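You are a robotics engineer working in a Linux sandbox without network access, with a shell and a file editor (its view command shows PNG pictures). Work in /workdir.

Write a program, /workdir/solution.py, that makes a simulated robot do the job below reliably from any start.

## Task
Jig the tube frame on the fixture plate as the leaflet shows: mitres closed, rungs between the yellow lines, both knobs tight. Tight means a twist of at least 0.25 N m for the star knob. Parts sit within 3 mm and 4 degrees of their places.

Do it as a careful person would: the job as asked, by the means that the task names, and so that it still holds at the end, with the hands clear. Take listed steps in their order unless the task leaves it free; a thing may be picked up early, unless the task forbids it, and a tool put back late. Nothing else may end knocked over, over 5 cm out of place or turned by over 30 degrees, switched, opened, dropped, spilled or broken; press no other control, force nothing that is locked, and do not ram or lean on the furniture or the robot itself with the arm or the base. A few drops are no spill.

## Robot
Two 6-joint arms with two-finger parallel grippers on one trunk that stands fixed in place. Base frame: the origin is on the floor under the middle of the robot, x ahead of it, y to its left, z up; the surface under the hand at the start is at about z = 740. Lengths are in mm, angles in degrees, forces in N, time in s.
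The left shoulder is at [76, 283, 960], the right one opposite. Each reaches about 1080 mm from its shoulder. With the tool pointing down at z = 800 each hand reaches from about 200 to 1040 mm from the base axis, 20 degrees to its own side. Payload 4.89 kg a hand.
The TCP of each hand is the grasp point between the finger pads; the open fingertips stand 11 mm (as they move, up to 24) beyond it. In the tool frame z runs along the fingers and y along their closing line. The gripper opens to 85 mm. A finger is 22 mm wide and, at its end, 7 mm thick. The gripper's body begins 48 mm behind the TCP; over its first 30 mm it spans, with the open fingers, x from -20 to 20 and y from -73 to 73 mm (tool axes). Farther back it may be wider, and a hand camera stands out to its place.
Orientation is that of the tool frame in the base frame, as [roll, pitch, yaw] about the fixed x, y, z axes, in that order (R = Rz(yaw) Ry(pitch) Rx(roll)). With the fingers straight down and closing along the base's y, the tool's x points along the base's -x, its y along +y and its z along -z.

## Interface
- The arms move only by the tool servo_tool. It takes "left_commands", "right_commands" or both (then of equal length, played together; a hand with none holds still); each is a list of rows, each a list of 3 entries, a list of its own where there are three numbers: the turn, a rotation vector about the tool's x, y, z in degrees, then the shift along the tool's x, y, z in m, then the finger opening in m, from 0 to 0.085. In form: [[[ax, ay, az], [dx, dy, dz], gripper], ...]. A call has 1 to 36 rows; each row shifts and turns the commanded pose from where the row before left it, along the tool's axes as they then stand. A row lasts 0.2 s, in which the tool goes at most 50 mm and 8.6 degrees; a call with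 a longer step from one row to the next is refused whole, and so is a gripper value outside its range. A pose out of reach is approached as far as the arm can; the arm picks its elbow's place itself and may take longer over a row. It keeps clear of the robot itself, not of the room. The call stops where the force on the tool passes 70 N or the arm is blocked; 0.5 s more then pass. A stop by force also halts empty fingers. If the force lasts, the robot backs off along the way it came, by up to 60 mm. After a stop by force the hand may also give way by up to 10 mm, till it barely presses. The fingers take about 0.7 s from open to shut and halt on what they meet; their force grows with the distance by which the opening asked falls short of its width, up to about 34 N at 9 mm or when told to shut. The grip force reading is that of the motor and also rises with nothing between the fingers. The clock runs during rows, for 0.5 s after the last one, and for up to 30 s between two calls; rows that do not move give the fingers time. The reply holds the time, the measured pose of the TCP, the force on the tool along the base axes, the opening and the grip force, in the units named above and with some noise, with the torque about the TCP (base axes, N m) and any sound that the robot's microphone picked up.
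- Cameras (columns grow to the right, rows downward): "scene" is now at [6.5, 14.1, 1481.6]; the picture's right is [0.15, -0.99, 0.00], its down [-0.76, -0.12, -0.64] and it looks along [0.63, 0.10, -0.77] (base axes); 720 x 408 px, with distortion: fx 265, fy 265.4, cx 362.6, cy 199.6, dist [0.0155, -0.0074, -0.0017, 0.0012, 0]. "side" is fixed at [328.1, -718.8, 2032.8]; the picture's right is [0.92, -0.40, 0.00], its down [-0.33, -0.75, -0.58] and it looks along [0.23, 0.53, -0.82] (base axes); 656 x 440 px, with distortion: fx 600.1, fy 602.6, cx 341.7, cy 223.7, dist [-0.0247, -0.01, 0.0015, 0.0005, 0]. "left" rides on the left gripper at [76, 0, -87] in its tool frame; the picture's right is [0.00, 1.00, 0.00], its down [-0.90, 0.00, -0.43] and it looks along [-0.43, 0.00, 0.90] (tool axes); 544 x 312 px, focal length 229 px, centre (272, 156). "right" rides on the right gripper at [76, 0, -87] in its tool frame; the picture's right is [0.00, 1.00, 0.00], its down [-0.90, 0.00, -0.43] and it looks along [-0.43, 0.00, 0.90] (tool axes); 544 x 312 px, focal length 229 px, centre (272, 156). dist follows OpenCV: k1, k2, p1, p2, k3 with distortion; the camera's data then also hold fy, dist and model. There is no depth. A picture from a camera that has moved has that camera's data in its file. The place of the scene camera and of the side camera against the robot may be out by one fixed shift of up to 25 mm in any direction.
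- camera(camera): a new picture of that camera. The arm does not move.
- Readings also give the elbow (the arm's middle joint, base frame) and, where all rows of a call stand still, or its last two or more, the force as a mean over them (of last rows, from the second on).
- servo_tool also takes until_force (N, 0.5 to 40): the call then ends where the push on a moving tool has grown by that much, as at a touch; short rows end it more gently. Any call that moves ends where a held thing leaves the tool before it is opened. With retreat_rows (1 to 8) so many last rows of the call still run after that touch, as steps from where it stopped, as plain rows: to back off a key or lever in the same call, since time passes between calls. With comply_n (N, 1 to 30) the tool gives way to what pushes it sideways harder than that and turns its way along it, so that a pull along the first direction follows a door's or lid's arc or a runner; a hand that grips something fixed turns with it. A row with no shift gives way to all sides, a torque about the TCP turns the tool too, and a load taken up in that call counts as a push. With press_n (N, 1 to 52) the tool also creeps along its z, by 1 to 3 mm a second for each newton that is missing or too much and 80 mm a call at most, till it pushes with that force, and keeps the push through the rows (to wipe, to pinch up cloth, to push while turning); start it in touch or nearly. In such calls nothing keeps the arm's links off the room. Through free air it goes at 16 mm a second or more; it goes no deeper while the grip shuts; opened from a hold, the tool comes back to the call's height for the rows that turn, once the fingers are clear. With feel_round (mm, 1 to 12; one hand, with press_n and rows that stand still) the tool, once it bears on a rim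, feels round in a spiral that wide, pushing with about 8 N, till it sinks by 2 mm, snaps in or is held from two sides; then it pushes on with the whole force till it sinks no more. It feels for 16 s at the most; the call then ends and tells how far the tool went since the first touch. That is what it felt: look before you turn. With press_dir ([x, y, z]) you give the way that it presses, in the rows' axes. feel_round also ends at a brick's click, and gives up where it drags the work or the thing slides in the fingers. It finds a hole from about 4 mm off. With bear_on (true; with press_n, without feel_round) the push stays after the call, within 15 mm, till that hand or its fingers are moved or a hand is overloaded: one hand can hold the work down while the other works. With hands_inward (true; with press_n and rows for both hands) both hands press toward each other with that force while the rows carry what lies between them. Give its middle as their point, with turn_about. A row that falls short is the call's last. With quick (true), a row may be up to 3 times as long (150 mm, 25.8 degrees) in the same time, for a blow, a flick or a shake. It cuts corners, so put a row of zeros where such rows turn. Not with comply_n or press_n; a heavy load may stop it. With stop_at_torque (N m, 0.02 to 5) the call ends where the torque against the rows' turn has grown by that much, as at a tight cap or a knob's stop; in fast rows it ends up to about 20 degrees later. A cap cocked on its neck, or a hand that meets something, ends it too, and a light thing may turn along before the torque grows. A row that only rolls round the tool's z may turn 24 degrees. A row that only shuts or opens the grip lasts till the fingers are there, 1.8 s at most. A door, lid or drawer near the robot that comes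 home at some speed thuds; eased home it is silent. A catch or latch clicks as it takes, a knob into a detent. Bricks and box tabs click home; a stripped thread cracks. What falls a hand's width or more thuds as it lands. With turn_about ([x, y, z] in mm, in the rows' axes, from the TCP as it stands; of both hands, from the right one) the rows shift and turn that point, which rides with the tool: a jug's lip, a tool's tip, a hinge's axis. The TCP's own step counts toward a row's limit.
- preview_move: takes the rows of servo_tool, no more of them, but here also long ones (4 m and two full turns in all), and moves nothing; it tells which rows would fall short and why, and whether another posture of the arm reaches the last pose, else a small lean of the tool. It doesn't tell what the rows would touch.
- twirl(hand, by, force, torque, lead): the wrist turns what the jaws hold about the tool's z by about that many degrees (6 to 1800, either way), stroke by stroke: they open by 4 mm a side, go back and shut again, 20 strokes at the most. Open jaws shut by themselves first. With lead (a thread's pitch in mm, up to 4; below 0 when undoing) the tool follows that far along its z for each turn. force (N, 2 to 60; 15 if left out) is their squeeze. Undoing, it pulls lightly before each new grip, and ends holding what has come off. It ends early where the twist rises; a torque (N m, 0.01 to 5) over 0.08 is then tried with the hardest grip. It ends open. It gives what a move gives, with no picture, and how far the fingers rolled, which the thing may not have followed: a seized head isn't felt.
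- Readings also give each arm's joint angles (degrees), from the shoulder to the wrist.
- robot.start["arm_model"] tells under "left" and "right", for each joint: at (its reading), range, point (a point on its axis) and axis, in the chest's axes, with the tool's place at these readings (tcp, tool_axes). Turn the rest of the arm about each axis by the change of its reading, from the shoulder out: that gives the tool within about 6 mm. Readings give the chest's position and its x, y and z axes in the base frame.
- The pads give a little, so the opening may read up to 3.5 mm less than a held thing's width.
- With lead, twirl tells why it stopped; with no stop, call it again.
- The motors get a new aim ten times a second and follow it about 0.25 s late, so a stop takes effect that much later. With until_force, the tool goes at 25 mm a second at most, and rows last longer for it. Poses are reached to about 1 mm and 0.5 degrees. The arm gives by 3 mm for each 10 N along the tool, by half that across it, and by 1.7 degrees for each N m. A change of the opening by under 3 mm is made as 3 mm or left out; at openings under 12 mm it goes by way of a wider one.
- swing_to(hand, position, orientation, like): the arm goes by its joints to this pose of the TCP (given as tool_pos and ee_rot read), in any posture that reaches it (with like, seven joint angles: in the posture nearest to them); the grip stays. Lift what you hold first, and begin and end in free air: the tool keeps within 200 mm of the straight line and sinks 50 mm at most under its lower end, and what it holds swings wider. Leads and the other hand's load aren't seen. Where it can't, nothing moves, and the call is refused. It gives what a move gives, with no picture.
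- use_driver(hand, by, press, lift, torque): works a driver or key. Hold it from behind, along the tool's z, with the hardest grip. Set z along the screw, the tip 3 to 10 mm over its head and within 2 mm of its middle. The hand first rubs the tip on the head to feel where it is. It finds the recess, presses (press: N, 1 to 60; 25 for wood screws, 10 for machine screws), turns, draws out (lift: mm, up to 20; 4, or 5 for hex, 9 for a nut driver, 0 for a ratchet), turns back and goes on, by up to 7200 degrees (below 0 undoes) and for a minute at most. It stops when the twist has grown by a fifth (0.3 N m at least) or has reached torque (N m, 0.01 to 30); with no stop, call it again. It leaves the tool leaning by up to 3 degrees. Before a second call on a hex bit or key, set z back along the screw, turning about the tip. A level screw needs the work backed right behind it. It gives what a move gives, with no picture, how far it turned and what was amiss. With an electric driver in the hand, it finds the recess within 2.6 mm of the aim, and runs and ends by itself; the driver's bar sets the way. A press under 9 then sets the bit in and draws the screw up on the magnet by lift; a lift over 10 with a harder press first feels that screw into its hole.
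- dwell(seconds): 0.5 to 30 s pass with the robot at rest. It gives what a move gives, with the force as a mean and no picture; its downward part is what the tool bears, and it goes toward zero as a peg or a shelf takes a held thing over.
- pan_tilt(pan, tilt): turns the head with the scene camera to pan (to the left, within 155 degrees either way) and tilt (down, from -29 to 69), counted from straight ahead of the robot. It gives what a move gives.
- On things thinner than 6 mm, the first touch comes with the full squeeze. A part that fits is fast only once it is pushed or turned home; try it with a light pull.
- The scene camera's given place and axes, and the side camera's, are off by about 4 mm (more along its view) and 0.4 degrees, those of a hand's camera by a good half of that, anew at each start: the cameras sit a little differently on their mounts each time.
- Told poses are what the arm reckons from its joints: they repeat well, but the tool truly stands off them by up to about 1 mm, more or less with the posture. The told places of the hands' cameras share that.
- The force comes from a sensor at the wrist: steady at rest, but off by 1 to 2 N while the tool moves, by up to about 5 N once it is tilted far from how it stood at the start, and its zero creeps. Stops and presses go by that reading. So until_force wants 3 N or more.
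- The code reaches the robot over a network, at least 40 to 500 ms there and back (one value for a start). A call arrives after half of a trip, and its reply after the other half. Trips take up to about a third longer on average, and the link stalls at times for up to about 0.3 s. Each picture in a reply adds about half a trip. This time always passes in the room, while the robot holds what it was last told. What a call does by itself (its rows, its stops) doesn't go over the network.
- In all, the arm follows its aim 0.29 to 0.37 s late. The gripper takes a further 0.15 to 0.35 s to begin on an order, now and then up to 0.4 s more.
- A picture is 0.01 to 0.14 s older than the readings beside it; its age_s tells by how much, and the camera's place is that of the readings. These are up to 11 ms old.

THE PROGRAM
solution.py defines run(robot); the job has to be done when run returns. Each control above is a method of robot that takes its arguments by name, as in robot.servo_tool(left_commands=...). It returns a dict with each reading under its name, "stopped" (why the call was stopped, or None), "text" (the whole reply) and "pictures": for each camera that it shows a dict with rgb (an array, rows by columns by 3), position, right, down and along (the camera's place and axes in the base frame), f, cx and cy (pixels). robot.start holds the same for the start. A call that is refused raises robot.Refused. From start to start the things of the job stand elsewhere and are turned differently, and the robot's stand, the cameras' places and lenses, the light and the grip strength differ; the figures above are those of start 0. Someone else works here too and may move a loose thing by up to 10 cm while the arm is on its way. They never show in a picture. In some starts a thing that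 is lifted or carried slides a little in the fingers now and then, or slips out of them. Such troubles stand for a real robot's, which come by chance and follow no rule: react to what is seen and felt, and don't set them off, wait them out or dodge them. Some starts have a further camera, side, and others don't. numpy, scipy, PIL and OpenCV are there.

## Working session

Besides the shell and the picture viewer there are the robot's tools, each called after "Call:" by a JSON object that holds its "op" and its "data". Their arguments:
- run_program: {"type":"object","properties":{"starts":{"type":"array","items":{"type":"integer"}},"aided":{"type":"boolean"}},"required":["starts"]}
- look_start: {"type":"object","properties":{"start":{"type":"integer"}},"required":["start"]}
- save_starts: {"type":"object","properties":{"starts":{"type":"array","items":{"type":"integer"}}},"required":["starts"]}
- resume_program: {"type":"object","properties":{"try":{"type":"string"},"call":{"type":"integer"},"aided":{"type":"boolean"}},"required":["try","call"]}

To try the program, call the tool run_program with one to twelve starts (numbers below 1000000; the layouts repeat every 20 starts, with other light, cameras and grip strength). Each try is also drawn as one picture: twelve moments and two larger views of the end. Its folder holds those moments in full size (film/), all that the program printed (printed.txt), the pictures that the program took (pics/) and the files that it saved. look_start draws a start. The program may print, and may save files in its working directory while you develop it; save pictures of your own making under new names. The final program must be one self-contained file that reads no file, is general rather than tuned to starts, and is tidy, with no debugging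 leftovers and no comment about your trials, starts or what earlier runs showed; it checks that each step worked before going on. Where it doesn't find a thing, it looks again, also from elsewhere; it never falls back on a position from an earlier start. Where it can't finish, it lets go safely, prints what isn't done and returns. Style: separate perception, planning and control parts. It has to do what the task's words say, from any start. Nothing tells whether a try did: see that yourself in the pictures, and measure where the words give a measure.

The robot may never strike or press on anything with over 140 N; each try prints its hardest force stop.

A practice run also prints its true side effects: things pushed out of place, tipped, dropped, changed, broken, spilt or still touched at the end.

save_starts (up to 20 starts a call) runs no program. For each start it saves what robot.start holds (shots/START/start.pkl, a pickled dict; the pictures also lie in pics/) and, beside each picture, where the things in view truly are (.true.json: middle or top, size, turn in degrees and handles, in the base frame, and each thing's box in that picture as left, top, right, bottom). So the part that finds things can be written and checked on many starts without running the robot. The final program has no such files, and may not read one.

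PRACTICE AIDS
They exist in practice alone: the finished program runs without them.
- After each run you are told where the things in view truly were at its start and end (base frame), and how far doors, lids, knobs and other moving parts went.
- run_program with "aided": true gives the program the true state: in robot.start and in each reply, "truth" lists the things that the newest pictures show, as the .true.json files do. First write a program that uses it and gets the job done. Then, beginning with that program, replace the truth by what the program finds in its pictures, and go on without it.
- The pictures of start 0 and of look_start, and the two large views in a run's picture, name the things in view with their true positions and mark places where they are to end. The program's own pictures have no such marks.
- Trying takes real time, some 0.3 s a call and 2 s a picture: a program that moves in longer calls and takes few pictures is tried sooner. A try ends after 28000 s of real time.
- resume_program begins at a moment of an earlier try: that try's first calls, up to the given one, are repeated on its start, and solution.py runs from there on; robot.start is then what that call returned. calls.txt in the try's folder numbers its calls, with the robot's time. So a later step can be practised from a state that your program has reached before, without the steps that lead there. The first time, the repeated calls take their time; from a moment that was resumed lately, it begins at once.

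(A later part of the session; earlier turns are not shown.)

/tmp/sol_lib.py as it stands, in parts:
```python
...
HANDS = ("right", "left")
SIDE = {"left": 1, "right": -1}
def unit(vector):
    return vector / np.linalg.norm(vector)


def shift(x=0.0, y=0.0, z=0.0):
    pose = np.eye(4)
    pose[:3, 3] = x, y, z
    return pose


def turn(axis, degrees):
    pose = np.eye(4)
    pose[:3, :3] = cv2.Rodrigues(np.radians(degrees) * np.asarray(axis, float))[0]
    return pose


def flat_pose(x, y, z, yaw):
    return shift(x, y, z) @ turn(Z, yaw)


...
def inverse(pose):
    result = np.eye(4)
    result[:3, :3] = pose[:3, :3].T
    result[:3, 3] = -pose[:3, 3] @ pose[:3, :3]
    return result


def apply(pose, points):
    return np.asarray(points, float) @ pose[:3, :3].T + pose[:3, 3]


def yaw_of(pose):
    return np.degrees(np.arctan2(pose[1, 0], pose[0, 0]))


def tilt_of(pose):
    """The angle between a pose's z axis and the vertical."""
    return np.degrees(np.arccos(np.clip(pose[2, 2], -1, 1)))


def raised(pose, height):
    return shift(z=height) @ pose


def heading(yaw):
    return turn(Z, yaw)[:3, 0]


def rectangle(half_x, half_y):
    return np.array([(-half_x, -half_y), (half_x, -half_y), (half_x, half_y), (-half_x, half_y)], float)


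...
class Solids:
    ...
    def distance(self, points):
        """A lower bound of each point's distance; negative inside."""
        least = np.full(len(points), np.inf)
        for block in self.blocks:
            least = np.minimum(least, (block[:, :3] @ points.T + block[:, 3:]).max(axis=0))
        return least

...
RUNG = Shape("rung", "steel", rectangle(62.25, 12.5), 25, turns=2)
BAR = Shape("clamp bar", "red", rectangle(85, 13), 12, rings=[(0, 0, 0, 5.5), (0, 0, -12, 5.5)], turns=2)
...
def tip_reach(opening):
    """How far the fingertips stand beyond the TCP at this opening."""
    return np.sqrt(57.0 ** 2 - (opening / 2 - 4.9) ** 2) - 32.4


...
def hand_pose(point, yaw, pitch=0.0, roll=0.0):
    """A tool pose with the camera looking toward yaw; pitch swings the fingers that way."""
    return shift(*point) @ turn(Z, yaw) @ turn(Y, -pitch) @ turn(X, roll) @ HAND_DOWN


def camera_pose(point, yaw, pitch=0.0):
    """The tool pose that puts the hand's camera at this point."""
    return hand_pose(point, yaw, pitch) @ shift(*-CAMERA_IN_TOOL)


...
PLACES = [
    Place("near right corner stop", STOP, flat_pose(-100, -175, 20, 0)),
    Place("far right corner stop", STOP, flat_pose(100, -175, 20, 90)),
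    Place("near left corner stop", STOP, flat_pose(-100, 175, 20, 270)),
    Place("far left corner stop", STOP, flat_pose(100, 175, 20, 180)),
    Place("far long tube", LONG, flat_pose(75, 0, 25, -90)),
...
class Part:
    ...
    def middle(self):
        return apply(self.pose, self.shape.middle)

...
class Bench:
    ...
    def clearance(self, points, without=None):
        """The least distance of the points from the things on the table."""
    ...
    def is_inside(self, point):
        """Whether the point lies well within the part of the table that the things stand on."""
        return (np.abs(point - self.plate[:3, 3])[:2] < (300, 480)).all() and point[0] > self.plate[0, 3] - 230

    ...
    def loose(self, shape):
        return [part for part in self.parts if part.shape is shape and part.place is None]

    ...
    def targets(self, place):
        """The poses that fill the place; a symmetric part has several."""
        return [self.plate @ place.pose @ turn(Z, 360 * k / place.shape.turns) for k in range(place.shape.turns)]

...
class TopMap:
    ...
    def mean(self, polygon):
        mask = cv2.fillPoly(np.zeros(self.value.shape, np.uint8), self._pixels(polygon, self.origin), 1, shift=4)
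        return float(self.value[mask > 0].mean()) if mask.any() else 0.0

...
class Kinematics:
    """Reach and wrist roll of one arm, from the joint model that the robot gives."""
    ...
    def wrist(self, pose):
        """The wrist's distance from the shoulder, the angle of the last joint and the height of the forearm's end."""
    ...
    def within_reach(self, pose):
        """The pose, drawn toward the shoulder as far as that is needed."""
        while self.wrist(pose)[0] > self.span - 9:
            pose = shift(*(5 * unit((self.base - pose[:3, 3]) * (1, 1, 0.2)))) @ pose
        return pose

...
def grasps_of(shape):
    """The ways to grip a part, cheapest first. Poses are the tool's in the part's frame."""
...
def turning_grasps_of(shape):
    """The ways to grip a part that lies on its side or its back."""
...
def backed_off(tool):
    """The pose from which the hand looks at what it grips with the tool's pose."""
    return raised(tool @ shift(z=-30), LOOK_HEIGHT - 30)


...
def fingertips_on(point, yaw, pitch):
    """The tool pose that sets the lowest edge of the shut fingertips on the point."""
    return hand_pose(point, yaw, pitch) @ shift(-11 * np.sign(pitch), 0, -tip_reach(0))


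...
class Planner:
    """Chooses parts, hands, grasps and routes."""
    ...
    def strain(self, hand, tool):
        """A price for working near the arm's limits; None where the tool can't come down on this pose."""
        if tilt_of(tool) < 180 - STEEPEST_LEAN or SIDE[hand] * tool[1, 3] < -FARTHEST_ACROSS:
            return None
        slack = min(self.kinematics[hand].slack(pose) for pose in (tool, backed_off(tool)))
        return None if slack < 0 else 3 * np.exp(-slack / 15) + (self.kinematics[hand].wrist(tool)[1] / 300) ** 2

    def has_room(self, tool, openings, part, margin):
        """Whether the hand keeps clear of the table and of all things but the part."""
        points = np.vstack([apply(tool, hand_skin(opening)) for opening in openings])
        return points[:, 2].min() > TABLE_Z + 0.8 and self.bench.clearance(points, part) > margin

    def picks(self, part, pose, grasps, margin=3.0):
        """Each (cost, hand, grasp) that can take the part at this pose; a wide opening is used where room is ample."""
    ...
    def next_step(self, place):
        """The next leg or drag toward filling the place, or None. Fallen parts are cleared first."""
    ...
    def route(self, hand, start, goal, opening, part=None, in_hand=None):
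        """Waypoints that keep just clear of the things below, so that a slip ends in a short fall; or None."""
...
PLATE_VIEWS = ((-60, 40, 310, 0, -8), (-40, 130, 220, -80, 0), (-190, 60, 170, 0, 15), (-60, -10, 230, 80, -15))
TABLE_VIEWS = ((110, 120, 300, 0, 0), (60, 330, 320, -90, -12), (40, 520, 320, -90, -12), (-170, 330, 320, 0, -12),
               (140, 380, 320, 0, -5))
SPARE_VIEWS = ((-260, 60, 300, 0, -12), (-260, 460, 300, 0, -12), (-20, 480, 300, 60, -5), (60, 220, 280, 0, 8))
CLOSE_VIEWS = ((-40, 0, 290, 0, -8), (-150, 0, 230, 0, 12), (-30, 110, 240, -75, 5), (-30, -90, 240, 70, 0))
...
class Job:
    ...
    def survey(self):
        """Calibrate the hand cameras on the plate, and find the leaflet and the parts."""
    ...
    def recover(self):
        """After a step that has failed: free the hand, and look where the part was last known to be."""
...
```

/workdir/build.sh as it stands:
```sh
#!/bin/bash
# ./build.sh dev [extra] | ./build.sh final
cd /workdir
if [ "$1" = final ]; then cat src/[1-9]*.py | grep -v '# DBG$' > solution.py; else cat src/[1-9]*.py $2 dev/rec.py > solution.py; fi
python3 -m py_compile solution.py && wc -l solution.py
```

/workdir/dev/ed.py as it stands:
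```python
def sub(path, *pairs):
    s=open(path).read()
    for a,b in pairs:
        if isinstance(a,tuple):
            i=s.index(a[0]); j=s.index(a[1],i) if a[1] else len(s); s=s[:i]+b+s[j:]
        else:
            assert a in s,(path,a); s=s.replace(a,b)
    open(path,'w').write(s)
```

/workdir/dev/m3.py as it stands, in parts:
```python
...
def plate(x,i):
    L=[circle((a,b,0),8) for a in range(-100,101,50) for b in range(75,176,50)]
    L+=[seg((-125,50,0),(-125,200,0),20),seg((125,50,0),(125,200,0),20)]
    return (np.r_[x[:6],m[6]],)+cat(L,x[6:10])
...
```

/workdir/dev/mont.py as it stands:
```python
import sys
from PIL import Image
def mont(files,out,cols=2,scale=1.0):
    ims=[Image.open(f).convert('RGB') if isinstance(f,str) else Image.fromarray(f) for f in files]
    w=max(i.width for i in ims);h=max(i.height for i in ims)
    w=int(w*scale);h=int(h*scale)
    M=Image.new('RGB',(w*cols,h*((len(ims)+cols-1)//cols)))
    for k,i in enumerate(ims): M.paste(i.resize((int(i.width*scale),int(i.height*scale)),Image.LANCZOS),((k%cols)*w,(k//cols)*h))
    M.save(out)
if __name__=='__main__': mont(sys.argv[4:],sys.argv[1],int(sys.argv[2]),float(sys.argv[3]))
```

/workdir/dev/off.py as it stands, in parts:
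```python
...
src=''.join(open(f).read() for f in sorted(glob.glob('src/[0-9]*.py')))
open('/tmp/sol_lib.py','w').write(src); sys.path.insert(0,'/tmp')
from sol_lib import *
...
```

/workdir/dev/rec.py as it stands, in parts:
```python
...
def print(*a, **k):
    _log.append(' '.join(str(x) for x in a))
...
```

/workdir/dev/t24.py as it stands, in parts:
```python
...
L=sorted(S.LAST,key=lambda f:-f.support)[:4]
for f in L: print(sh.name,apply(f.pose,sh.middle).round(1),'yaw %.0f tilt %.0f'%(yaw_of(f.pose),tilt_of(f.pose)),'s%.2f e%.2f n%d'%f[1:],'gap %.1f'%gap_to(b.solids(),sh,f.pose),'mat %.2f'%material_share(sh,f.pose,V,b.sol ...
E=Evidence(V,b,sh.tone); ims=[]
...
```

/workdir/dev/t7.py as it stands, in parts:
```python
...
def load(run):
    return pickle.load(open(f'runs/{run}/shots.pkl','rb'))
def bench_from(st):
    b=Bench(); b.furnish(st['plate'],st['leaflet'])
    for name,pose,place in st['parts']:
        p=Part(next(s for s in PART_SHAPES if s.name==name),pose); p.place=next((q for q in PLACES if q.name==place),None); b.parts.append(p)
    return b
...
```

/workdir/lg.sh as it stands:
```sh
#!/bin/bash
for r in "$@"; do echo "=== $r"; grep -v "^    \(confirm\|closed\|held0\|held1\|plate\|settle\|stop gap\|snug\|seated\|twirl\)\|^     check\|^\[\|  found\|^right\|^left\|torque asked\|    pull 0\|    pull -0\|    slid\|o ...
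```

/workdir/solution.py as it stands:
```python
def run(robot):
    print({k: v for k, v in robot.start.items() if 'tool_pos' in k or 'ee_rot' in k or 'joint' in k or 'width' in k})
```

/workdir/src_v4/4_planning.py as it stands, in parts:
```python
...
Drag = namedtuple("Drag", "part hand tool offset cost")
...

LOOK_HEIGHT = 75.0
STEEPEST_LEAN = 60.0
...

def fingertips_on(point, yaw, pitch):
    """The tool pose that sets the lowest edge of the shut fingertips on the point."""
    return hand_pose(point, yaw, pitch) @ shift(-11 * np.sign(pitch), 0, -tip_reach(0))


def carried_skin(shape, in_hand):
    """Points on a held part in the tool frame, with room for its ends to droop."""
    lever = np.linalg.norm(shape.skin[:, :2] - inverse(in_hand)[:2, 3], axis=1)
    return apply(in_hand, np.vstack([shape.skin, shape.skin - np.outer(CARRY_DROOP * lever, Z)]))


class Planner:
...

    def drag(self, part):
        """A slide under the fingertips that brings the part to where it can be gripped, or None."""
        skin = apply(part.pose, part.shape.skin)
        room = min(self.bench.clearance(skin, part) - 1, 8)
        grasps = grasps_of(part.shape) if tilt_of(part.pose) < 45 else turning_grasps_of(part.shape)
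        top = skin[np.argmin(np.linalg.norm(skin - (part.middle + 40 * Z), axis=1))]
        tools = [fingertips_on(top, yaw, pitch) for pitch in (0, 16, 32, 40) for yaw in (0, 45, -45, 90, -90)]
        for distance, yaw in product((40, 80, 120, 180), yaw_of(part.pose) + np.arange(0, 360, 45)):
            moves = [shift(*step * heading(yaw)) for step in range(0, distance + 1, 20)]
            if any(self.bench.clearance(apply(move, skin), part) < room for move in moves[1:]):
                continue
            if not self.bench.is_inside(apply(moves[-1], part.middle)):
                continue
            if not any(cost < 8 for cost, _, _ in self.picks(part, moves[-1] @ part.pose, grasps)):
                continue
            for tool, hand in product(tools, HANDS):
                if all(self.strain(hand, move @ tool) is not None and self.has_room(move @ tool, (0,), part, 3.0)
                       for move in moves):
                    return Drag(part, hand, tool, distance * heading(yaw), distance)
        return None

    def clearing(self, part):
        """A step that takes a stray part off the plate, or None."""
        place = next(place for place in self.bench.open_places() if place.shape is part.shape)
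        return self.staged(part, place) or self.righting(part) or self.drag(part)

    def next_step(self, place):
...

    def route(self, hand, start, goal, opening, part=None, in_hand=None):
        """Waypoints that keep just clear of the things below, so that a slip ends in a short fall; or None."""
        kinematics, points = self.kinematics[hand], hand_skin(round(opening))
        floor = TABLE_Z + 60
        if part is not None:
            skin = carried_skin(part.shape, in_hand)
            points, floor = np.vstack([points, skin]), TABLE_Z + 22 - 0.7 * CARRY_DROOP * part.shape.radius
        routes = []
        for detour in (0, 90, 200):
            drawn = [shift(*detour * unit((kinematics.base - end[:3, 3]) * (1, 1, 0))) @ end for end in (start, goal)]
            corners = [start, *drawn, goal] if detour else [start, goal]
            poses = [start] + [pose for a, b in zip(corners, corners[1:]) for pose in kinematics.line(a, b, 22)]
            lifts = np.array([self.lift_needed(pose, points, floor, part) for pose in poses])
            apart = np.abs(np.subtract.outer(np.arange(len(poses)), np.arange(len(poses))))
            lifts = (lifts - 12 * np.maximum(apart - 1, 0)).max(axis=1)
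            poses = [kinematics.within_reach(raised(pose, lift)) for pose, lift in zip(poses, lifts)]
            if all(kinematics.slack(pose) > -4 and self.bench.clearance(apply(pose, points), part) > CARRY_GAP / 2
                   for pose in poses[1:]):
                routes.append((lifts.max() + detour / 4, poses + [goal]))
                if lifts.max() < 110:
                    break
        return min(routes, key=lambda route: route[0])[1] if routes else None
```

```bash
cd /workdir && cat > dev/t32.py <<'E'
# moved parts: can the planner still get them?  t32.py moves seed runs...
from t7 import *
import pickle
N,seed=int(sys.argv[1]),int(sys.argv[2]); rng=np.random.default_rng(seed); fails=[]; tot=Counter(); bad=Counter(); kinds=Counter()
def solve(P,b,part,place):
    steps=[]
    for _ in range(5):
        s=P.next_step(place)
        if s is None: return steps+['NONE']
        if isinstance(s,Drag): part.pose=shift(*s.offset)@part.pose; steps.append('drag')
        elif s.place is None: part.pose=s.target; steps.append('stage')
        else: return steps+['direct']
    return steps+['LOOP']
for run in sys.argv[3:]:
    D=load(run); K={h:Kinematics(D['start'],h) for h in HANDS}; st=D['states'][min(k for k,s in D['states'].items() if len(s['parts'])==14)]
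    for i in range(14):
        for _ in range(N):
            b=bench_from(st); part=b.parts[i]; sh=part.shape
            old=part.pose; c=part.middle
            for _ in range(50):
                part.pose=shift(*(c+rng.uniform(30,100)*heading(rng.uniform(0,360))))@turn(Z,rng.uniform(-12,12))@shift(*-c)@old
                if b.clearance(apply(part.pose,sh.skin),part)>4: break
            else: continue
            places=[p for p in PLACES if p.shape is sh]; place=places[-1]
            for q in PLACES[:PLACES.index(place)]:
                p=next(p for p in b.loose(q.shape) if p is not part); p.pose=b.targets(q)[0]; p.place=q
            moved=part.pose; t=time.time(); steps=solve(Planner(b,K),b,part,place); tot[sh.name]+=1; kinds[' '.join(steps)]+=1
            if steps[-1]!='direct':
                bad[sh.name]+=1; part.pose=moved
                print(run,sh.name,c.round()[:2],'->',part.middle.round()[:2],'yaw %.0f'%yaw_of(moved),'leaflet %.0f'%b.leaflet.distance(apply(moved,sh.skin)).min(),steps,'%.0fs'%(time.time()-t),flush=True)
                fails.append((run,dict(plate=st['plate'],leaflet=st['leaflet'],parts=[(p.shape.name,p.pose,p.place and p.place.name) for p in b.parts]),i))
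print(dict(bad),dict(tot),dict(kinds)); pickle.dump(fails,open(f'/tmp/fails{seed}.pkl','wb'))
E
export OMP_NUM_THREADS=1 OPENBLAS_NUM_THREADS=1; (timeout 560 python3 dev/t32.py 4 1 $(ls runs | grep ^035) > /tmp/a.txt &); timeout 560 python3 dev/t32.py 4 2 $(ls runs | grep ^039); sleep 10; cat /tmp/a.txt
```

```text
039_start135 clamp bar [1095.  388.] -> [1135.  364.] yaw 80 leaflet 17 ['NONE'] 1s
039_start135 clamp bar [1095.  388.] -> [1131.  426.] yaw 70 leaflet 80 ['NONE'] 1s
039_start136 clamp bar [951.  90.] -> [992. 116.] yaw 81 leaflet 11 ['NONE'] 1s
039_start136 star knob [1050. -268.] -> [1124. -331.] yaw 23 leaflet 116 ['NONE'] 0s
{'clamp bar': 3, 'star knob': 1} {'corner stop': 160, 'long tube': 80, 'short tube': 80, 'rung': 80, 'clamp bar': 77, 'star knob': 80} {'direct': 432, 'stage direct': 115, 'drag stage direct': 5, 'NONE': 4, 'drag direct': 1}Traceback (most recent call last):
  File "/workdir/dev/t32.py", line 26, in <module>
    p=next(p for p in b.loose(q.shape) if p is not part); p.pose=b.targets(q)[0]; p.place=q
StopIteration
```

```bash
cd /workdir && sed -i "s/if len(s\['parts'\])==14)\]/if len(s['parts'])==14)]; st=dict(st,parts=[(a,p,None) for a,p,_ in st['parts']])/" dev/t32.py && cat > dev/t33.py <<'E'
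from t7 import *
def why(D,b,part):
    P=Planner(b,{h:Kinematics(D['start'],h) for h in HANDS})
    skin=apply(part.pose,part.shape.skin); room=min(b.clearance(skin,part)-1,8)
    print(part.shape.name,part.middle,'room',room,'plate',b.plate[:2,3])
    top=skin[np.argmin(np.linalg.norm(skin-(part.middle+40*Z),axis=1))]
    for pitch in (0,16,32,40,50):
        print('  pitch',pitch,[(yaw,[P.strain(h,fingertips_on(top,yaw,pitch)) is not None for h in HANDS],bool(P.has_room(fingertips_on(top,yaw,pitch),(0,),part,3))) for yaw in (0,45,-45)])
    for d in (40,80,120,180):
        row=[]
        for yaw in yaw_of(part.pose)+np.arange(0,360,45):
            moves=[shift(*s*heading(yaw)) for s in range(0,d+1,20)]
            if any(b.clearance(apply(m,skin),part)<room for m in moves[1:]): row.append('%d:blk'%(yaw%360)); continue
            row.append('%d:%s%.1f'%(yaw%360,'' if b.is_inside(apply(moves[-1],part.middle)) else 'out',min([c for c,_,_ in P.picks(part,moves[-1]@part.pose,grasps_of(part.shape))] or [99])))
        print('  ',d,row)
if len(sys.argv)>1:
    for run,st,i in pickle.load(open(sys.argv[1],'rb')):
        b=bench_from(st); why(load(run),b,b.parts[i])
else:
    D=load('041_start201'); b=bench_from(D['states'][max(D['states'])]); why(D,b,b.loose(BAR)[0])
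E
python3 dev/t33.py; python3 dev/t33.py /tmp/fails2.pkl
```

```text
clamp bar [992.04 130.52 745.95] room -0.14091101978738152 plate [774.82  49.73]
  pitch 0 [(0, [False, False], False), (45, [False, False], False), (-45, [False, False], True)]
  pitch 16 [(0, [False, False], False), (45, [False, False], False), (-45, [False, False], False)]
  pitch 32 [(0, [False, True], True), (45, [False, False], True), (-45, [False, True], False)]
  pitch 40 [(0, [False, True], False), (45, [False, False], True), (-45, [False, True], False)]
  pitch 50 [(0, [False, False], False), (45, [False, True], False), (-45, [False, False], False)]
   40 ['95:99.0', '140:5.5', '185:5.4', '230:7.5', '275:99.0', '320:blk', '5:blk', '50:blk']
   80 ['95:99.0', '140:9.4', '185:blk', '230:5.9', '275:99.0', '320:blk', '5:blk', '50:blk']
   120 ['95:7.3', '140:blk', '185:blk', '230:blk', '275:99.0', '320:blk', '5:blk', '50:blk']
   180 ['95:3.7', '140:blk', '185:blk', '230:blk', '275:99.0', '320:blk', '5:blk', '50:blk']
clamp bar [1135.21  364.36  745.98] room 8 plate [774.5   50.24]
  pitch 0 [(0, [False, False], True), (45, [False, False], True), (-45, [False, False], True)]
  pitch 16 [(0, [False, False], True), (45, [False, False], False), (-45, [False, False], True)]
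  pitch 32 [(0, [False, False], True), (45, [False, False], False), (-45, [False, False], True)]
  pitch 40 [(0, [False, False], True), (45, [False, False], False), (-45, [False, False], True)]
  pitch 50 [(0, [False, False], True), (45, [False, False], False), (-45, [False, False], True)]
   40 ['79:out99.0', '124:out99.0', '169:out99.0', '214:blk', '259:blk', '304:blk', '349:out99.0', '34:out99.0']
   80 ['79:out99.0', '124:out99.0', '169:99.0', '214:blk', '259:blk', '304:blk', '349:blk', '34:out99.0']
   120 ['79:out99.0', '124:99.0', '169:7.1', '214:blk', '259:blk', '304:blk', '349:blk', '34:out99.0']
   180 ['79:out99.0', '124:10.7', '169:1.3', '214:blk', '259:blk', '304:blk', '349:blk', '34:out99.0']
clamp bar [1131.22  426.06  745.98] room 8 plate [774.5   50.24]
  pitch 0 [(0, [False, False], True), (45, [False, False], True), (-45, [False, False], True)]
  pitch 16 [(0, [False, False], True), (45, [False, False], True), (-45, [False, False], True)]
  pitch 32 [(0, [False, False], True), (45, [False, False], True), (-45, [False, False], True)]
  pitch 40 [(0, [False, False], True), (45, [False, False], True), (-45, [False, False], True)]
  pitch 50 [(0, [False, False], True), (45, [False, False], True), (-45, [False, False], True)]
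   40 ['70:out99.0', '115:out99.0', '160:out99.0', '205:out99.0', '250:out99.0', '295:out99.0', '340:out99.0', '25:out99.0']
   80 ['70:out99.0', '115:out99.0', '160:13.6', '205:99.0', '250:blk', '295:blk', '340:out99.0', '25:out99.0']
   120 ['70:out99.0', '115:out20.7', '160:7.6', '205:8.2', '250:blk', '295:blk', '340:out99.0', '25:out99.0']
   180 ['70:out99.0', '115:out13.6', '160:1.8', '205:2.8', '250:blk', '295:blk', '340:out99.0', '25:out99.0']
clamp bar [992.15 115.8  745.95] room 8 plate [774.59   0.52]
  pitch 0 [(0, [False, False], True), (45, [False, False], True), (-45, [False, False], True)]
  pitch 16 [(0, [False, False], True), (45, [False, False], True), (-45, [False, False], True)]
  pitch 32 [(0, [False, True], False), (45, [False, False], True), (-45, [False, True], False)]
  pitch 40 [(0, [False, True], False), (45, [False, False], True), (-45, [False, True], False)]
  pitch 50 [(0, [False, False], False), (45, [False, False], False), (-45, [False, False], False)]
   40 ['81:blk', '126:6.2', '171:6.7', '216:7.2', '261:18.1', '306:blk', '351:blk', '36:blk']
   80 ['81:blk', '126:4.4', '171:blk', '216:blk', '261:14.2', '306:blk', '351:blk', '36:blk']
   120 ['81:blk', '126:blk', '171:blk', '216:blk', '261:11.3', '306:blk', '351:blk', '36:blk']
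   180 ['81:blk', '126:blk', '171:blk', '216:blk', '261:7.9', '306:blk', '351:blk', '36:blk']
star knob [1124.1  -330.86  752.99] room 8 plate [774.59   0.52]
  pitch 0 [(0, [False, False], True), (45, [False, False], True), (-45, [False, False], True)]
  pitch 16 [(0, [False, False], True), (45, [False, False], True), (-45, [False, False], True)]
  pitch 32 [(0, [False, False], True), (45, [False, False], True), (-45, [False, False], True)]
  pitch 40 [(0, [False, False], True), (45, [False, False], True), (-45, [False, False], True)]
  pitch 50 [(0, [False, False], True), (45, [False, False], True), (-45, [False, False], True)]
   40 ['23:out99.0', '68:out99.0', '113:out10.6', '158:out8.3', '203:out8.0', '248:out9.7', '293:out99.0', '338:out99.0']
   80 ['23:out99.0', '68:out99.0', '113:out9.2', '158:5.8', '203:5.4', '248:out8.3', '293:out99.0', '338:out99.0']
   120 ['23:out99.0', '68:blk', '113:blk', '158:3.8', '203:3.6', '248:out7.1', '293:out99.0', '338:out99.0']
   180 ['23:out99.0', '68:blk', '113:blk', '158:1.8', '203:1.5', '248:out5.7', '293:out99.0', '338:out99.0']
```

```bash
cd /workdir && cat > dev/t34.py <<'E'
# random routes: how often is there no way?  t34.py count seed runs...
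from t7 import *
N,seed=int(sys.argv[1]),int(sys.argv[2]); rng=np.random.default_rng(seed); C=Counter(); T=[]
for run in sys.argv[3:]:
    D=load(run); K={h:Kinematics(D['start'],h) for h in HANDS}; sts=[s for s in D['states'].values() if len(s['parts'])==14]
    for _ in range(N):
        b=bench_from(sts[rng.integers(len(sts))]); P=Planner(b,K); hand=HANDS[rng.integers(2)]; side=SIDE[hand]
        def work(part=None,grasp=None):
            for _ in range(300):
                p=part or b.parts[rng.integers(14)]; G=grasps_of(p.shape) if rng.random()<.8 or p.shape is RUNG else turning_grasps_of(p.shape); g=grasp or G[rng.integers(len(G))]
                r=rng.random(); pose=p.pose if r<.4 and not grasp else b.targets(next(q for q in PLACES[::(1 if r<.5 else -1)] if q.shape is p.shape))[0] if r<.55 else flat_pose(b.plate[0,3]-215,rng.choice([0,-90,90,-180,180,-270,270]),740+p.shape.height,rng.uniform(0,360))@shift(*-p.shape.middle[:2])
                tool=pose@g.tool
                if P.strain(hand,tool) is not None and P.has_room(tool,(g.opening,),p,1.5) and b.clearance(apply(pose,p.shape.skin),p)>-7: return p,g,tool
        def view():
            V=PLATE_VIEWS+TABLE_VIEWS+SPARE_VIEWS
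            if rng.random()<.5: c=b.plate[:3,3]; x,y,z,yaw,pitch=V[rng.integers(len(V))]
            else: c=np.r_[rng.uniform(430,1050),side*rng.uniform(-170,600),740]; x,y,z,yaw,pitch=CLOSE_VIEWS[rng.integers(4)]
            return K[hand].within_reach(camera_pose(c+(x,side*y,z),side*yaw,pitch))
        rest=hand_pose((350,side*680,1060),0)
        kinds=[rng.choice(['work','view','rest'],p=(.5,.3,.2)) for _ in range(2)]; t=time.time()
        if rng.random()<.3:
            kinds=['carry']; w=work(); w2=w and work(w[0],w[1])
            if not w2: continue
            s,g=w[2],raised(w2[2],25); t=time.time(); r=P.route(hand,s,K[hand].within_reach(g),w[1].width,w[0],inverse(w[1].tool))
        else:
            s,g=[backed_off(work()[2]) if k=='work' else view() if k=='view' else rest for k in kinds]; t=time.time(); r=P.route(hand,s,g,85 if kinds[1]!='work' else 45)
        T.append(time.time()-t); C['-'.join(kinds)]+=1
        if r is None:
            C['FAIL '+'-'.join(kinds)]+=1
            if C['FAIL '+'-'.join(kinds)]<3: print(hand,kinds,s[:3,3].round(),s[:3,2],np.round(K[hand].wrist(s)),'->',g[:3,3].round(),g[:3,2],np.round(K[hand].wrist(g)),flush=True)
print(sorted(C.items()),'mean %.2f max %.1f'%(np.mean(T),max(T)))
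E
export OMP_NUM_THREADS=1 OPENBLAS_NUM_THREADS=1; (timeout 560 python3 dev/t34.py 100 1 $(ls runs | grep ^035) > /tmp/a.txt &); timeout 560 python3 dev/t34.py 100 2 $(ls runs | grep ^039); sleep 10; tail -1 /tmp/a.txt
```

```text
left [np.str_('rest'), np.str_('work')] [ 350.  680. 1060.] [ 0.  0. -1.] [433.  62. 562.] -> [484. 102. 846.] [ 0.6  -0.24 -0.76] [280.  -6. 226.]
right [np.str_('rest'), np.str_('work')] [ 350. -680. 1060.] [ 0.  0. -1.] [433. -62. 562.] -> [ 432. -236.  846.] [ 0.35 -0.22 -0.91] [264.  37. 298.]
right ['carry'] [ 472. -176.  779.] [-0.63 -0.18 -0.75] [ 548. -169.  287.] -> [ 458. -258.  804.] [ 0.08 -0.65 -0.75] [384. 124. 272.]
right ['carry'] [ 479. -257.  782.] [-0.13  0.39 -0.91] [ 344. -131.  283.] -> [ 452. -248.  807.] [-0.41 -0.03 -0.91] [429. 170. 329.]
[('FAIL carry', 3), ('FAIL rest-work', 3), ('carry', 287), ('rest-rest', 24), ('rest-view', 56), ('rest-work', 77), ('view-rest', 45), ('view-view', 69), ('view-work', 100), ('work-rest', 52), ('work-view', 111), ('work-work', 179)] mean 0.03 max 0.4
[('FAIL carry', 1), ('FAIL rest-work', 1), ('FAIL view-work', 1), ('FAIL work-rest', 3), ('carry', 303), ('rest-rest', 33), ('rest-view', 38), ('rest-work', 69), ('view-rest', 39), ('view-view', 74), ('view-work', 112), ('work-rest', 73), ('work-view', 114), ('work-work', 145)] mean 0.04 max 0.2
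```

```bash
cd /workdir && python3 - <<'E'
import sys; sys.path.insert(0,'dev')
from ed import sub
sub('src/4_planning.py',
('''    def route(self, hand, start, goal, opening, part=None, in_hand=None):''',
'''    def ways(self, hand, start, goal):
        """Each (price, corners) of a way: straight, nearer to the shoulder or farther from it, or by an easy pose."""
        base = self.kinematics[hand].base
        yield 0, [start, goal]
        for detour in (90, 200, -120):
            drawn = [shift(*detour * unit((base - end[:3, 3]) * (1, 1, 0))) @ end for end in (start, goal)]
            yield abs(detour) / 4, [start, *drawn, goal]
        easy = hand_pose((base[0] + 500, 0.7 * base[1], max(start[2, 3], goal[2, 3])), 0)
        yield 100, [start, easy, goal]

    def route(self, hand, start, goal, opening, part=None, in_hand=None):'''),
('''        for detour in (0, 90, 200):
            drawn = [shift(*detour * unit((kinematics.base - end[:3, 3]) * (1, 1, 0))) @ end for end in (start, goal)]
            corners = [start, *drawn, goal] if detour else [start, goal]
''','''        for price, corners in self.ways(hand, start, goal):
'''),
('routes.append((lifts.max() + detour / 4, poses + [goal]))','routes.append((lifts.max() + price, poses + [goal]))'))
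E
export OMP_NUM_THREADS=1 OPENBLAS_NUM_THREADS=1; (timeout 560 python3 dev/t34.py 400 1 $(ls runs | grep ^035) > /tmp/a.txt &); timeout 560 python3 dev/t34.py 400 2 $(ls runs | grep ^039); sleep 20; cat /tmp/a.txt
```

```text
[('carry', 1173), ('rest-rest', 123), ('rest-view', 181), ('rest-work', 284), ('view-rest', 186), ('view-view', 269), ('view-work', 414), ('work-rest', 264), ('work-view', 432), ('work-work', 674)] mean 0.03 max 0.3
[('carry', 1253), ('rest-rest', 103), ('rest-view', 160), ('rest-work', 273), ('view-rest', 154), ('view-view', 258), ('view-work', 462), ('work-rest', 278), ('work-view', 402), ('work-work', 657)] mean 0.04 max 0.9
```

```bash
cd /workdir && python3 - <<'E'
import sys; sys.path.insert(0,'dev')
from ed import sub
sub('src/4_planning.py',
(('def fingertips_on(','def carried_skin'),'''def fingertips_on(point, yaw, pitch, spin):
    """The tool pose that sets the lowest spot of the shut fingertips on the point; spin is about the tool's axis."""
    pose = hand_pose(point, yaw, pitch) @ turn(Z, spin)
    corners = np.c_[rectangle(11, 7.5), np.full(4, tip_reach(0))]
    heights = corners @ pose[2, :3]
    return pose @ shift(*-corners[heights < heights.min() + 0.5].mean(axis=0))


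'''),
(('    def drag(self, part):','    def clearing('),'''    def drag(self, part):
        """A slide under the fingertips that brings the part to where it can be gripped, or None."""
        def can_press(hand, tool):
            return self.strain(hand, tool) is not None and self.has_room(tool, (0,), part, 3.0)

        skin = apply(part.pose, part.shape.skin)
        room = min(self.bench.clearance(skin, part) - 1, 8)
        grasps = grasps_of(part.shape) if tilt_of(part.pose) < 45 else turning_grasps_of(part.shape)
        top = skin[np.argmin(np.linalg.norm(skin - (part.middle + 40 * Z), axis=1))]
        tools = [fingertips_on(top, yaw, pitch, spin) for pitch, spin, yaw in FINGERTIP_LEANS]
        presses = [(hand, tool) for tool, hand in product(tools, HANDS) if can_press(hand, tool)]
        slides = product((8, np.inf), (40, 80, 120, 180), yaw_of(part.pose) + np.arange(0, 360, 45))
        for dearest, distance, yaw in slides if presses else ():
            moves = [shift(*step * heading(yaw)) for step in range(20, distance + 1, 20)]
            if any(self.bench.clearance(apply(move, skin), part) < room for move in moves):
                continue
            if not self.bench.is_inside(apply(moves[-1], part.middle)):
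                continue
            if not any(cost < dearest for cost, _, _ in self.picks(part, moves[-1] @ part.pose, grasps)):
                continue
            for hand, tool in presses:
                if all(can_press(hand, move @ tool) for move in moves):
                    return Drag(part, hand, tool, distance * heading(yaw), distance)
        return None

'''),
('''LOOK_HEIGHT = 75.0''','''# How the shut fingers may stand on a part that they drag, as (pitch, spin, yaw), the plainest first.
FINGERTIP_LEANS = list(product((0, 16, 32, 42, 51, 59), (0, 90, -90, 140, -140), (0, 20, -20, 45, -45, 90, -90)))

LOOK_HEIGHT = 75.0'''))
E
export OMP_NUM_THREADS=1 OPENBLAS_NUM_THREADS=1; (timeout 570 python3 dev/t32.py 8 1 $(ls runs | grep ^035) > /tmp/a.txt &); timeout 570 python3 dev/t32.py 8 2 $(ls runs | grep ^039); sleep 5; cat /tmp/a.txt
```

```text
Traceback (most recent call last):
  File "/workdir/dev/t32.py", line 2, in <module>
    from t7 import *
  File "/workdir/dev/t7.py", line 2, in <module>
    from off import *
  File "/workdir/dev/off.py", line 19, in <module>
    NAMES={STOP:'corner stop',LONG:'long mitred tube',SHORT:'short mitred tube',RUNG:'square-cut rung',BAR:'red clamp bar',KNOB:'star knob'}
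           ^^^^
NameError: name 'STOP' is not defined
```

```bash
cd /workdir && sed -i "s#open('/tmp/sol_lib.py','w').write(src);#import os; _f=open('/tmp/sol_%d.tmp'%os.getpid(),'w'); _f.write(src); _f.close(); os.replace(_f.name,'/tmp/sol_lib.py');#" dev/off.py && export OMP_NUM_THREADS=1 OPENBLAS_NUM_THREADS=1; timeout 570 python3 dev/t32.py 8 2 $(ls runs | grep ^039); sleep 5; cat /tmp/a.txt
```

```text
039_start135 clamp bar [1095.  388.] -> [1152.  444.] yaw 76 leaflet 96 ['NONE'] 0s
039_start136 star knob [1050. -268.] -> [1142. -299.] yaw -0 leaflet 87 ['NONE'] 0s
{'clamp bar': 1, 'star knob': 1} {'corner stop': 320, 'long tube': 160, 'short tube': 160, 'rung': 160, 'clamp bar': 159, 'star knob': 160} {'direct': 855, 'stage direct': 240, 'drag direct': 13, 'drag stage direct': 9, 'NONE': 2}
{} {'corner stop': 301, 'long tube': 160, 'short tube': 160, 'rung': 160, 'clamp bar': 160, 'star knob': 160} {'direct': 841, 'stage direct': 248, 'drag direct': 8, 'drag stage direct': 4}
```

```bash
cd /workdir && cat > dev/t_lean.py <<'E'

def _work(self):
    global FINGERTIP_LEANS
    self.survey()
    for shape, pitch, spin in ((BAR, 42, 140), (KNOB, 51, 0), (BAR, 59, 90), (KNOB, 59, -140), (STOP, 51, 90), (RUNG, 59, 0), (BAR, 32, -90), (KNOB, 42, 140), (SHORT, 42, -140)):
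        FINGERTIP_LEANS = list(product((pitch,), (spin, -spin), (0, 20, -20, 45, -45, 90, -90)))
        step = next(filter(None, map(self.planner.drag, sorted(self.bench.loose(shape), key=lambda p: -p.middle[0]))), None)
        if step is None: print('LEAN', shape.name, pitch, spin, 'no plan'); continue
        before = step.part.middle; arm = self.use(step.hand)
        try: self.drag(arm, step)
        except Trouble as t: print('LEAN trouble', t); self.step = step; self.recover()
        now = min(self.bench.loose(shape), key=lambda p: np.linalg.norm(p.middle - before - step.offset))
        print('LEAN', shape.name, pitch, spin, step.hand, before.round(), 'asked', step.offset.round(), 'got', (now.middle - before).round(), 'tilt', round(tilt_of(now.pose)))
Job.work = _work
E
./build.sh dev
```

```text
2051 solution.py
```

Call:
{"op": "run_program", "data": {"starts": [201], "aided": true}}

```text
start 201: the program ran to its end; ended at 1214 s after 410 calls; force stops 0; side effects: none; picture: runs/043_start201/film.png
truly, at the start (base frame, mm): corner stop middle [744.0, -459.0, 756.0], turned 162.0 degrees; corner stop middle [522.0, -329.0, 756.0], turned 23.0 degrees; corner stop middle [734.0, -313.0, 756.0], turned 79.0 degrees; corner stop middle [888.0, -452.0, 756.0], turned 114.0 degrees; long mitred tube middle [798.0, 305.0, 752.0], turned -1.0 degrees; short mitred tube middle [730.0, 412.0, 752.0], turned 4.0 degrees; square-cut rung middle [971.0, 405.0, 752.0], turned -4.0 degrees; red clamp bar middle [956.0, 133.0, 746.0], turned -95.0 degrees; long mitred tube middle [866.0, 355.0, 752.0], turned -2.0 degrees; short mitred tube middle [743.0, 518.0, 752.0], turned 4.0 degrees; square-cut rung middle [906.0, 491.0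, 752.0], turned -29.0 degrees; red clamp bar middle [933.0, -80.0, 746.0], turned -96.0 degrees; star knob middle [964.0, -217.0, 753.0], turned -124.0 degrees; star knob middle [852.0, -220.0, 753.0], turned -69.0 degrees
truly, at the end (base frame, mm): corner stop middle [700.0, -100.0, 766.0], turned 180.0 degrees; corner stop middle [850.0, 200.0, 766.0], turned 0.0 degrees; corner stop middle [700.0, 200.0, 766.0], turned 90.0 degrees; corner stop middle [850.0, -100.0, 766.0], turned -90.0 degrees; long mitred tube middle [851.0, 49.0, 774.0], turned 90.0 degrees; short mitred tube middle [775.0, 199.0, 774.0], turned -180.0 degrees; square-cut rung middle [774.0, 100.0, 774.0], turned 180.0 degrees; red clamp bar middle [775.0, -50.0, 793.0], turned 0.0 degrees; long mitred tube middle [699.0, 50.0, 774.0], turned -90.0 degrees; short mitred tube middle [774.0, -99.0, 774.0], turned 0.0 degrees; square-cut rung middle [775.0, 0.0, 774.0], turned 0.0 degrees; red clamp bar middle [775.0, 150.0, 793.0], turned 0.0 degrees; star knob middle [775.0, 150.0, 812.0], turned -166.0 degrees; star knob middle [775.0, -50.0, 812.0], turned -106.0 degrees
```

```bash
cd /workdir && ./lg.sh 043_start201 | cut -c1-160; grep "^\[" runs/043_start201/log.txt | tail -9; ./build.sh dev dev/t_lean.py
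```

```text
=== 043_start201
Looking again, as the grip missed.
       true short mitred tube [660.0, 469.0, 752.0] 3.0 0
       true short mitred tube [743.0, 518.0, 752.0] 4.0 0
Looking again, as the grip missed.
       true red clamp bar [965.0, 132.0, 746.0] -95.0 0
Looking again, as the grip missed.
       true red clamp bar [976.0, 131.0, 746.0] -95.0 0
    short [ 3.28 -0.37  4.81 -0.2  -0.2   0.2 ]
The frame is jigged and both knobs are tight.
rss 371 cpu 65
[239] right clamp bar: left stage cost 5.8 [956. 132. 746.]
[263] right clamp bar: left stage cost 6.6 [964. 131. 746.]
[287] right clamp bar: left stage cost 8.3 [976. 130. 746.]
[298] right clamp bar: right direct cost 0.1 [560. -90. 746.]
[313] left clamp bar: right stage cost 12.0 [932. -81. 746.]
[324] left clamp bar: left direct cost 1.0 [560. -90. 746.]
[340] right star knob: right direct cost 0.0 [ 852. -220.  753.]
[360] left star knob: right stage cost 2.3 [ 964. -216.  753.]
[380] left star knob: left direct cost 0.0 [560. 180. 753.]
2065 solution.py
```

Call:
{"op": "run_program", "data": {"starts": [136,135], "aided": true}}

```text
start 136: the program ran to its end; ended at 470 s after 181 calls; force stops 0; side effects: none; picture: runs/044_start136/film.png
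truly, at the start (base frame, mm): corner stop middle [552.0, -338.0, 756.0], turned -112.0 degrees; corner stop middle [671.0, -382.0, 756.0], turned -121.0 degrees; corner stop middle [809.0, -258.0, 756.0], turned -114.0 degrees; corner stop middle [819.0, -429.0, 756.0], turned 127.0 degrees; long mitred tube middle [808.0, 245.0, 752.0], turned 6.0 degrees; short mitred tube middle [705.0, 368.0, 752.0], turned 3.0 degrees; square-cut rung middle [946.0, 374.0, 752.0], turned -5.0 degrees; red clamp bar middle [952.0, 89.0, 746.0], turned -98.0 degrees; long mitred tube middle [803.0, 308.0, 752.0], turned -1.0 degrees; short mitred tube middle [685.0, 428.0, 752.0], turned 2.0 degrees; square-cut rung middle [888.0, 440.0, 752.0], turned 1.0 degrees; red clamp bar middle [948.0, -120.0, 746.0], turned -82.0 degrees; star knob middle [951.0, -268.0, 753.0], turned 15.0 degrees; star knob middle [1051.0, -268.0, 753.0], turned 71.0 degrees
truly, at the end (base frame, mm): corner stop middle [552.0, -338.0, 756.0], turned -112.0 degrees; corner stop middle [671.0, -382.0, 756.0], turned -121.0 degrees; corner stop middle [809.0, -258.0, 756.0], turned -114.0 degrees; corner stop middle [841.0, -458.0, 756.0], turned 129.0 degrees; long mitred tube middle [808.0, 245.0, 752.0], turned 6.0 degrees; short mitred tube middle [666.0, 366.0, 752.0], turned 3.0 degrees; square-cut rung middle [946.0, 374.0, 752.0], turned -5.0 degrees; red clamp bar middle [953.0, 83.0, 746.0], turned -97.0 degrees; long mitred tube middle [803.0, 308.0, 752.0], turned -1.0 degrees; short mitred tube middle [685.0, 428.0, 752.0], turned 2.0 degrees; square-cut rung middle [888.0, 440.0, 752.0], turned 1.0 degrees; red clamp bar middle [948.0, -120.0, 746.0], turned -82.0 degrees; star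 knob middle [951.0, -268.0, 753.0], turned 15.0 degrees; star knob middle [1024.0, -248.0, 756.0], turned 31.0 degrees

start 135: the program ran to its end; ended at 383 s after 132 calls; force stops 0; side effects: none; picture: runs/044_start135/film.png
truly, at the start (base frame, mm): corner stop middle [724.0, -225.0, 756.0], turned 90.0 degrees; corner stop middle [527.0, -264.0, 756.0], turned -24.0 degrees; corner stop middle [997.0, -226.0, 756.0], turned 87.0 degrees; corner stop middle [744.0, -370.0, 756.0], turned -5.0 degrees; long mitred tube middle [769.0, 284.0, 752.0], turned -2.0 degrees; short mitred tube middle [700.0, 420.0, 752.0], turned -7.0 degrees; square-cut rung middle [890.0, 413.0, 752.0], turned -11.0 degrees; red clamp bar middle [1096.0, 388.0, 746.0], turned -99.0 degrees; long mitred tube middle [788.0, 348.0, 752.0], turned 4.0 degrees; short mitred tube middle [647.0, 504.0, 752.0], turned 17.0 degrees; square-cut rung middle [835.0, 495.0, 752.0], turned 0.0 degrees; red clamp bar middle [947.0, -67.0, 746.0], turned 71.0 degrees; star knob middle [912.0, -224.0, 753.0], turned -103.0 degrees; star knob middle [855.0, -336.0, 753.0], turned -23.0 degrees
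truly, at the end (base frame, mm): corner stop middle [724.0, -225.0, 756.0], turned 90.0 degrees; corner stop middle [527.0, -264.0, 756.0], turned -24.0 degrees; corner stop middle [995.0, -264.0, 756.0], turned 87.0 degrees; corner stop middle [744.0, -370.0, 756.0], turned -5.0 degrees; long mitred tube middle [769.0, 284.0, 752.0], turned -2.0 degrees; short mitred tube middle [661.0, 424.0, 752.0], turned -7.0 degrees; square-cut rung middle [890.0, 413.0, 752.0], turned -11.0 degrees; red clamp bar middle [997.0, 428.0, 746.0], turned -96.0 degrees; long mitred tube middle [788.0, 348.0, 752.0], turned 4.0 degrees; short mitred tube middle [647.0, 504.0, 752.0], turned 17.0 degrees; square-cut rung middle [835.0, 495.0, 752.0], turned 0.0 degrees; red clamp bar middle [947.0, -67.0, 746.0], turned 71.0 degrees; star knob middle [919.0, -197.0, 756.0], turned -94.0 degrees; star knob middle [855.0, -336.0, 753.0], turned -23.0 degrees
```

```bash
cd /workdir && grep -h "LEAN\|stopped\|Stopped\|Error" runs/044*/log.txt | cut -c1-180
```

```text
LEAN clamp bar 42 140 left [1095.  388.  746.] asked [-79.  12.   0.] got [-74.  12.  -0.] tilt 0
LEAN star knob 51 0 right [ 910. -223.  753.] asked [19. 35.  0.] got [20. 33. -0.] tilt 0
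LEAN clamp bar 59 90 no plan
LEAN star knob 59 -140 right [ 930. -190.  753.] asked [-38. -12.   0.] got [-11.  -2.   1.] tilt 43
LEAN corner stop 51 90 right [ 996. -226.  755.] asked [ -2. -40.   0.] got [ -2. -38.  -0.] tilt 0
LEAN rung 59 0 no plan
LEAN clamp bar 32 -90 left [1020.  400.  746.] asked [-26.  31.   0.] got [-24.  28.  -0.] tilt 0
LEAN star knob 42 140 right [ 917. -192.  754.] asked [ -3. -40.   0.] got [ 1. -5.  0.] tilt 46
LEAN short tube 42 -140 left [700. 420. 752.] asked [-40.   5.   0.] got [-40.   4.  -0.] tilt 0
LEAN clamp bar 42 140 left [951.  89. 746.] asked [ 5. 40.  0.] got [ 6. 33. -0.] tilt 0
LEAN star knob 51 0 right [1050. -268.  753.] asked [-8. 39.  0.] got [-6. 20.  2.] tilt 47
LEAN clamp bar 59 90 no plan
LEAN trouble the star knob isn't under the fingertips
LEAN star knob 59 -140 right [ 951. -268.  753.] asked [20. 35.  0.] got [ 0. -0. -0.] tilt 0
LEAN corner stop 51 90 right [ 819. -429.  755.] asked [ 24. -32.   0.] got [ 22. -29.  -0.] tilt 0
LEAN rung 59 0 no plan
LEAN clamp bar 32 -90 left [958. 122. 746.] asked [ -5. -40.   0.] got [ -5. -39.  -0.] tilt 0
LEAN star knob 42 140 right [1044. -249.  755.] asked [-39.  -9.   0.] got [-21.   1.   0.] tilt 44
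LEAN short tube 42 -140 left [705. 369. 752.] asked [-40.  -2.   0.] got [-39.  -2.  -0.] tilt 0
```

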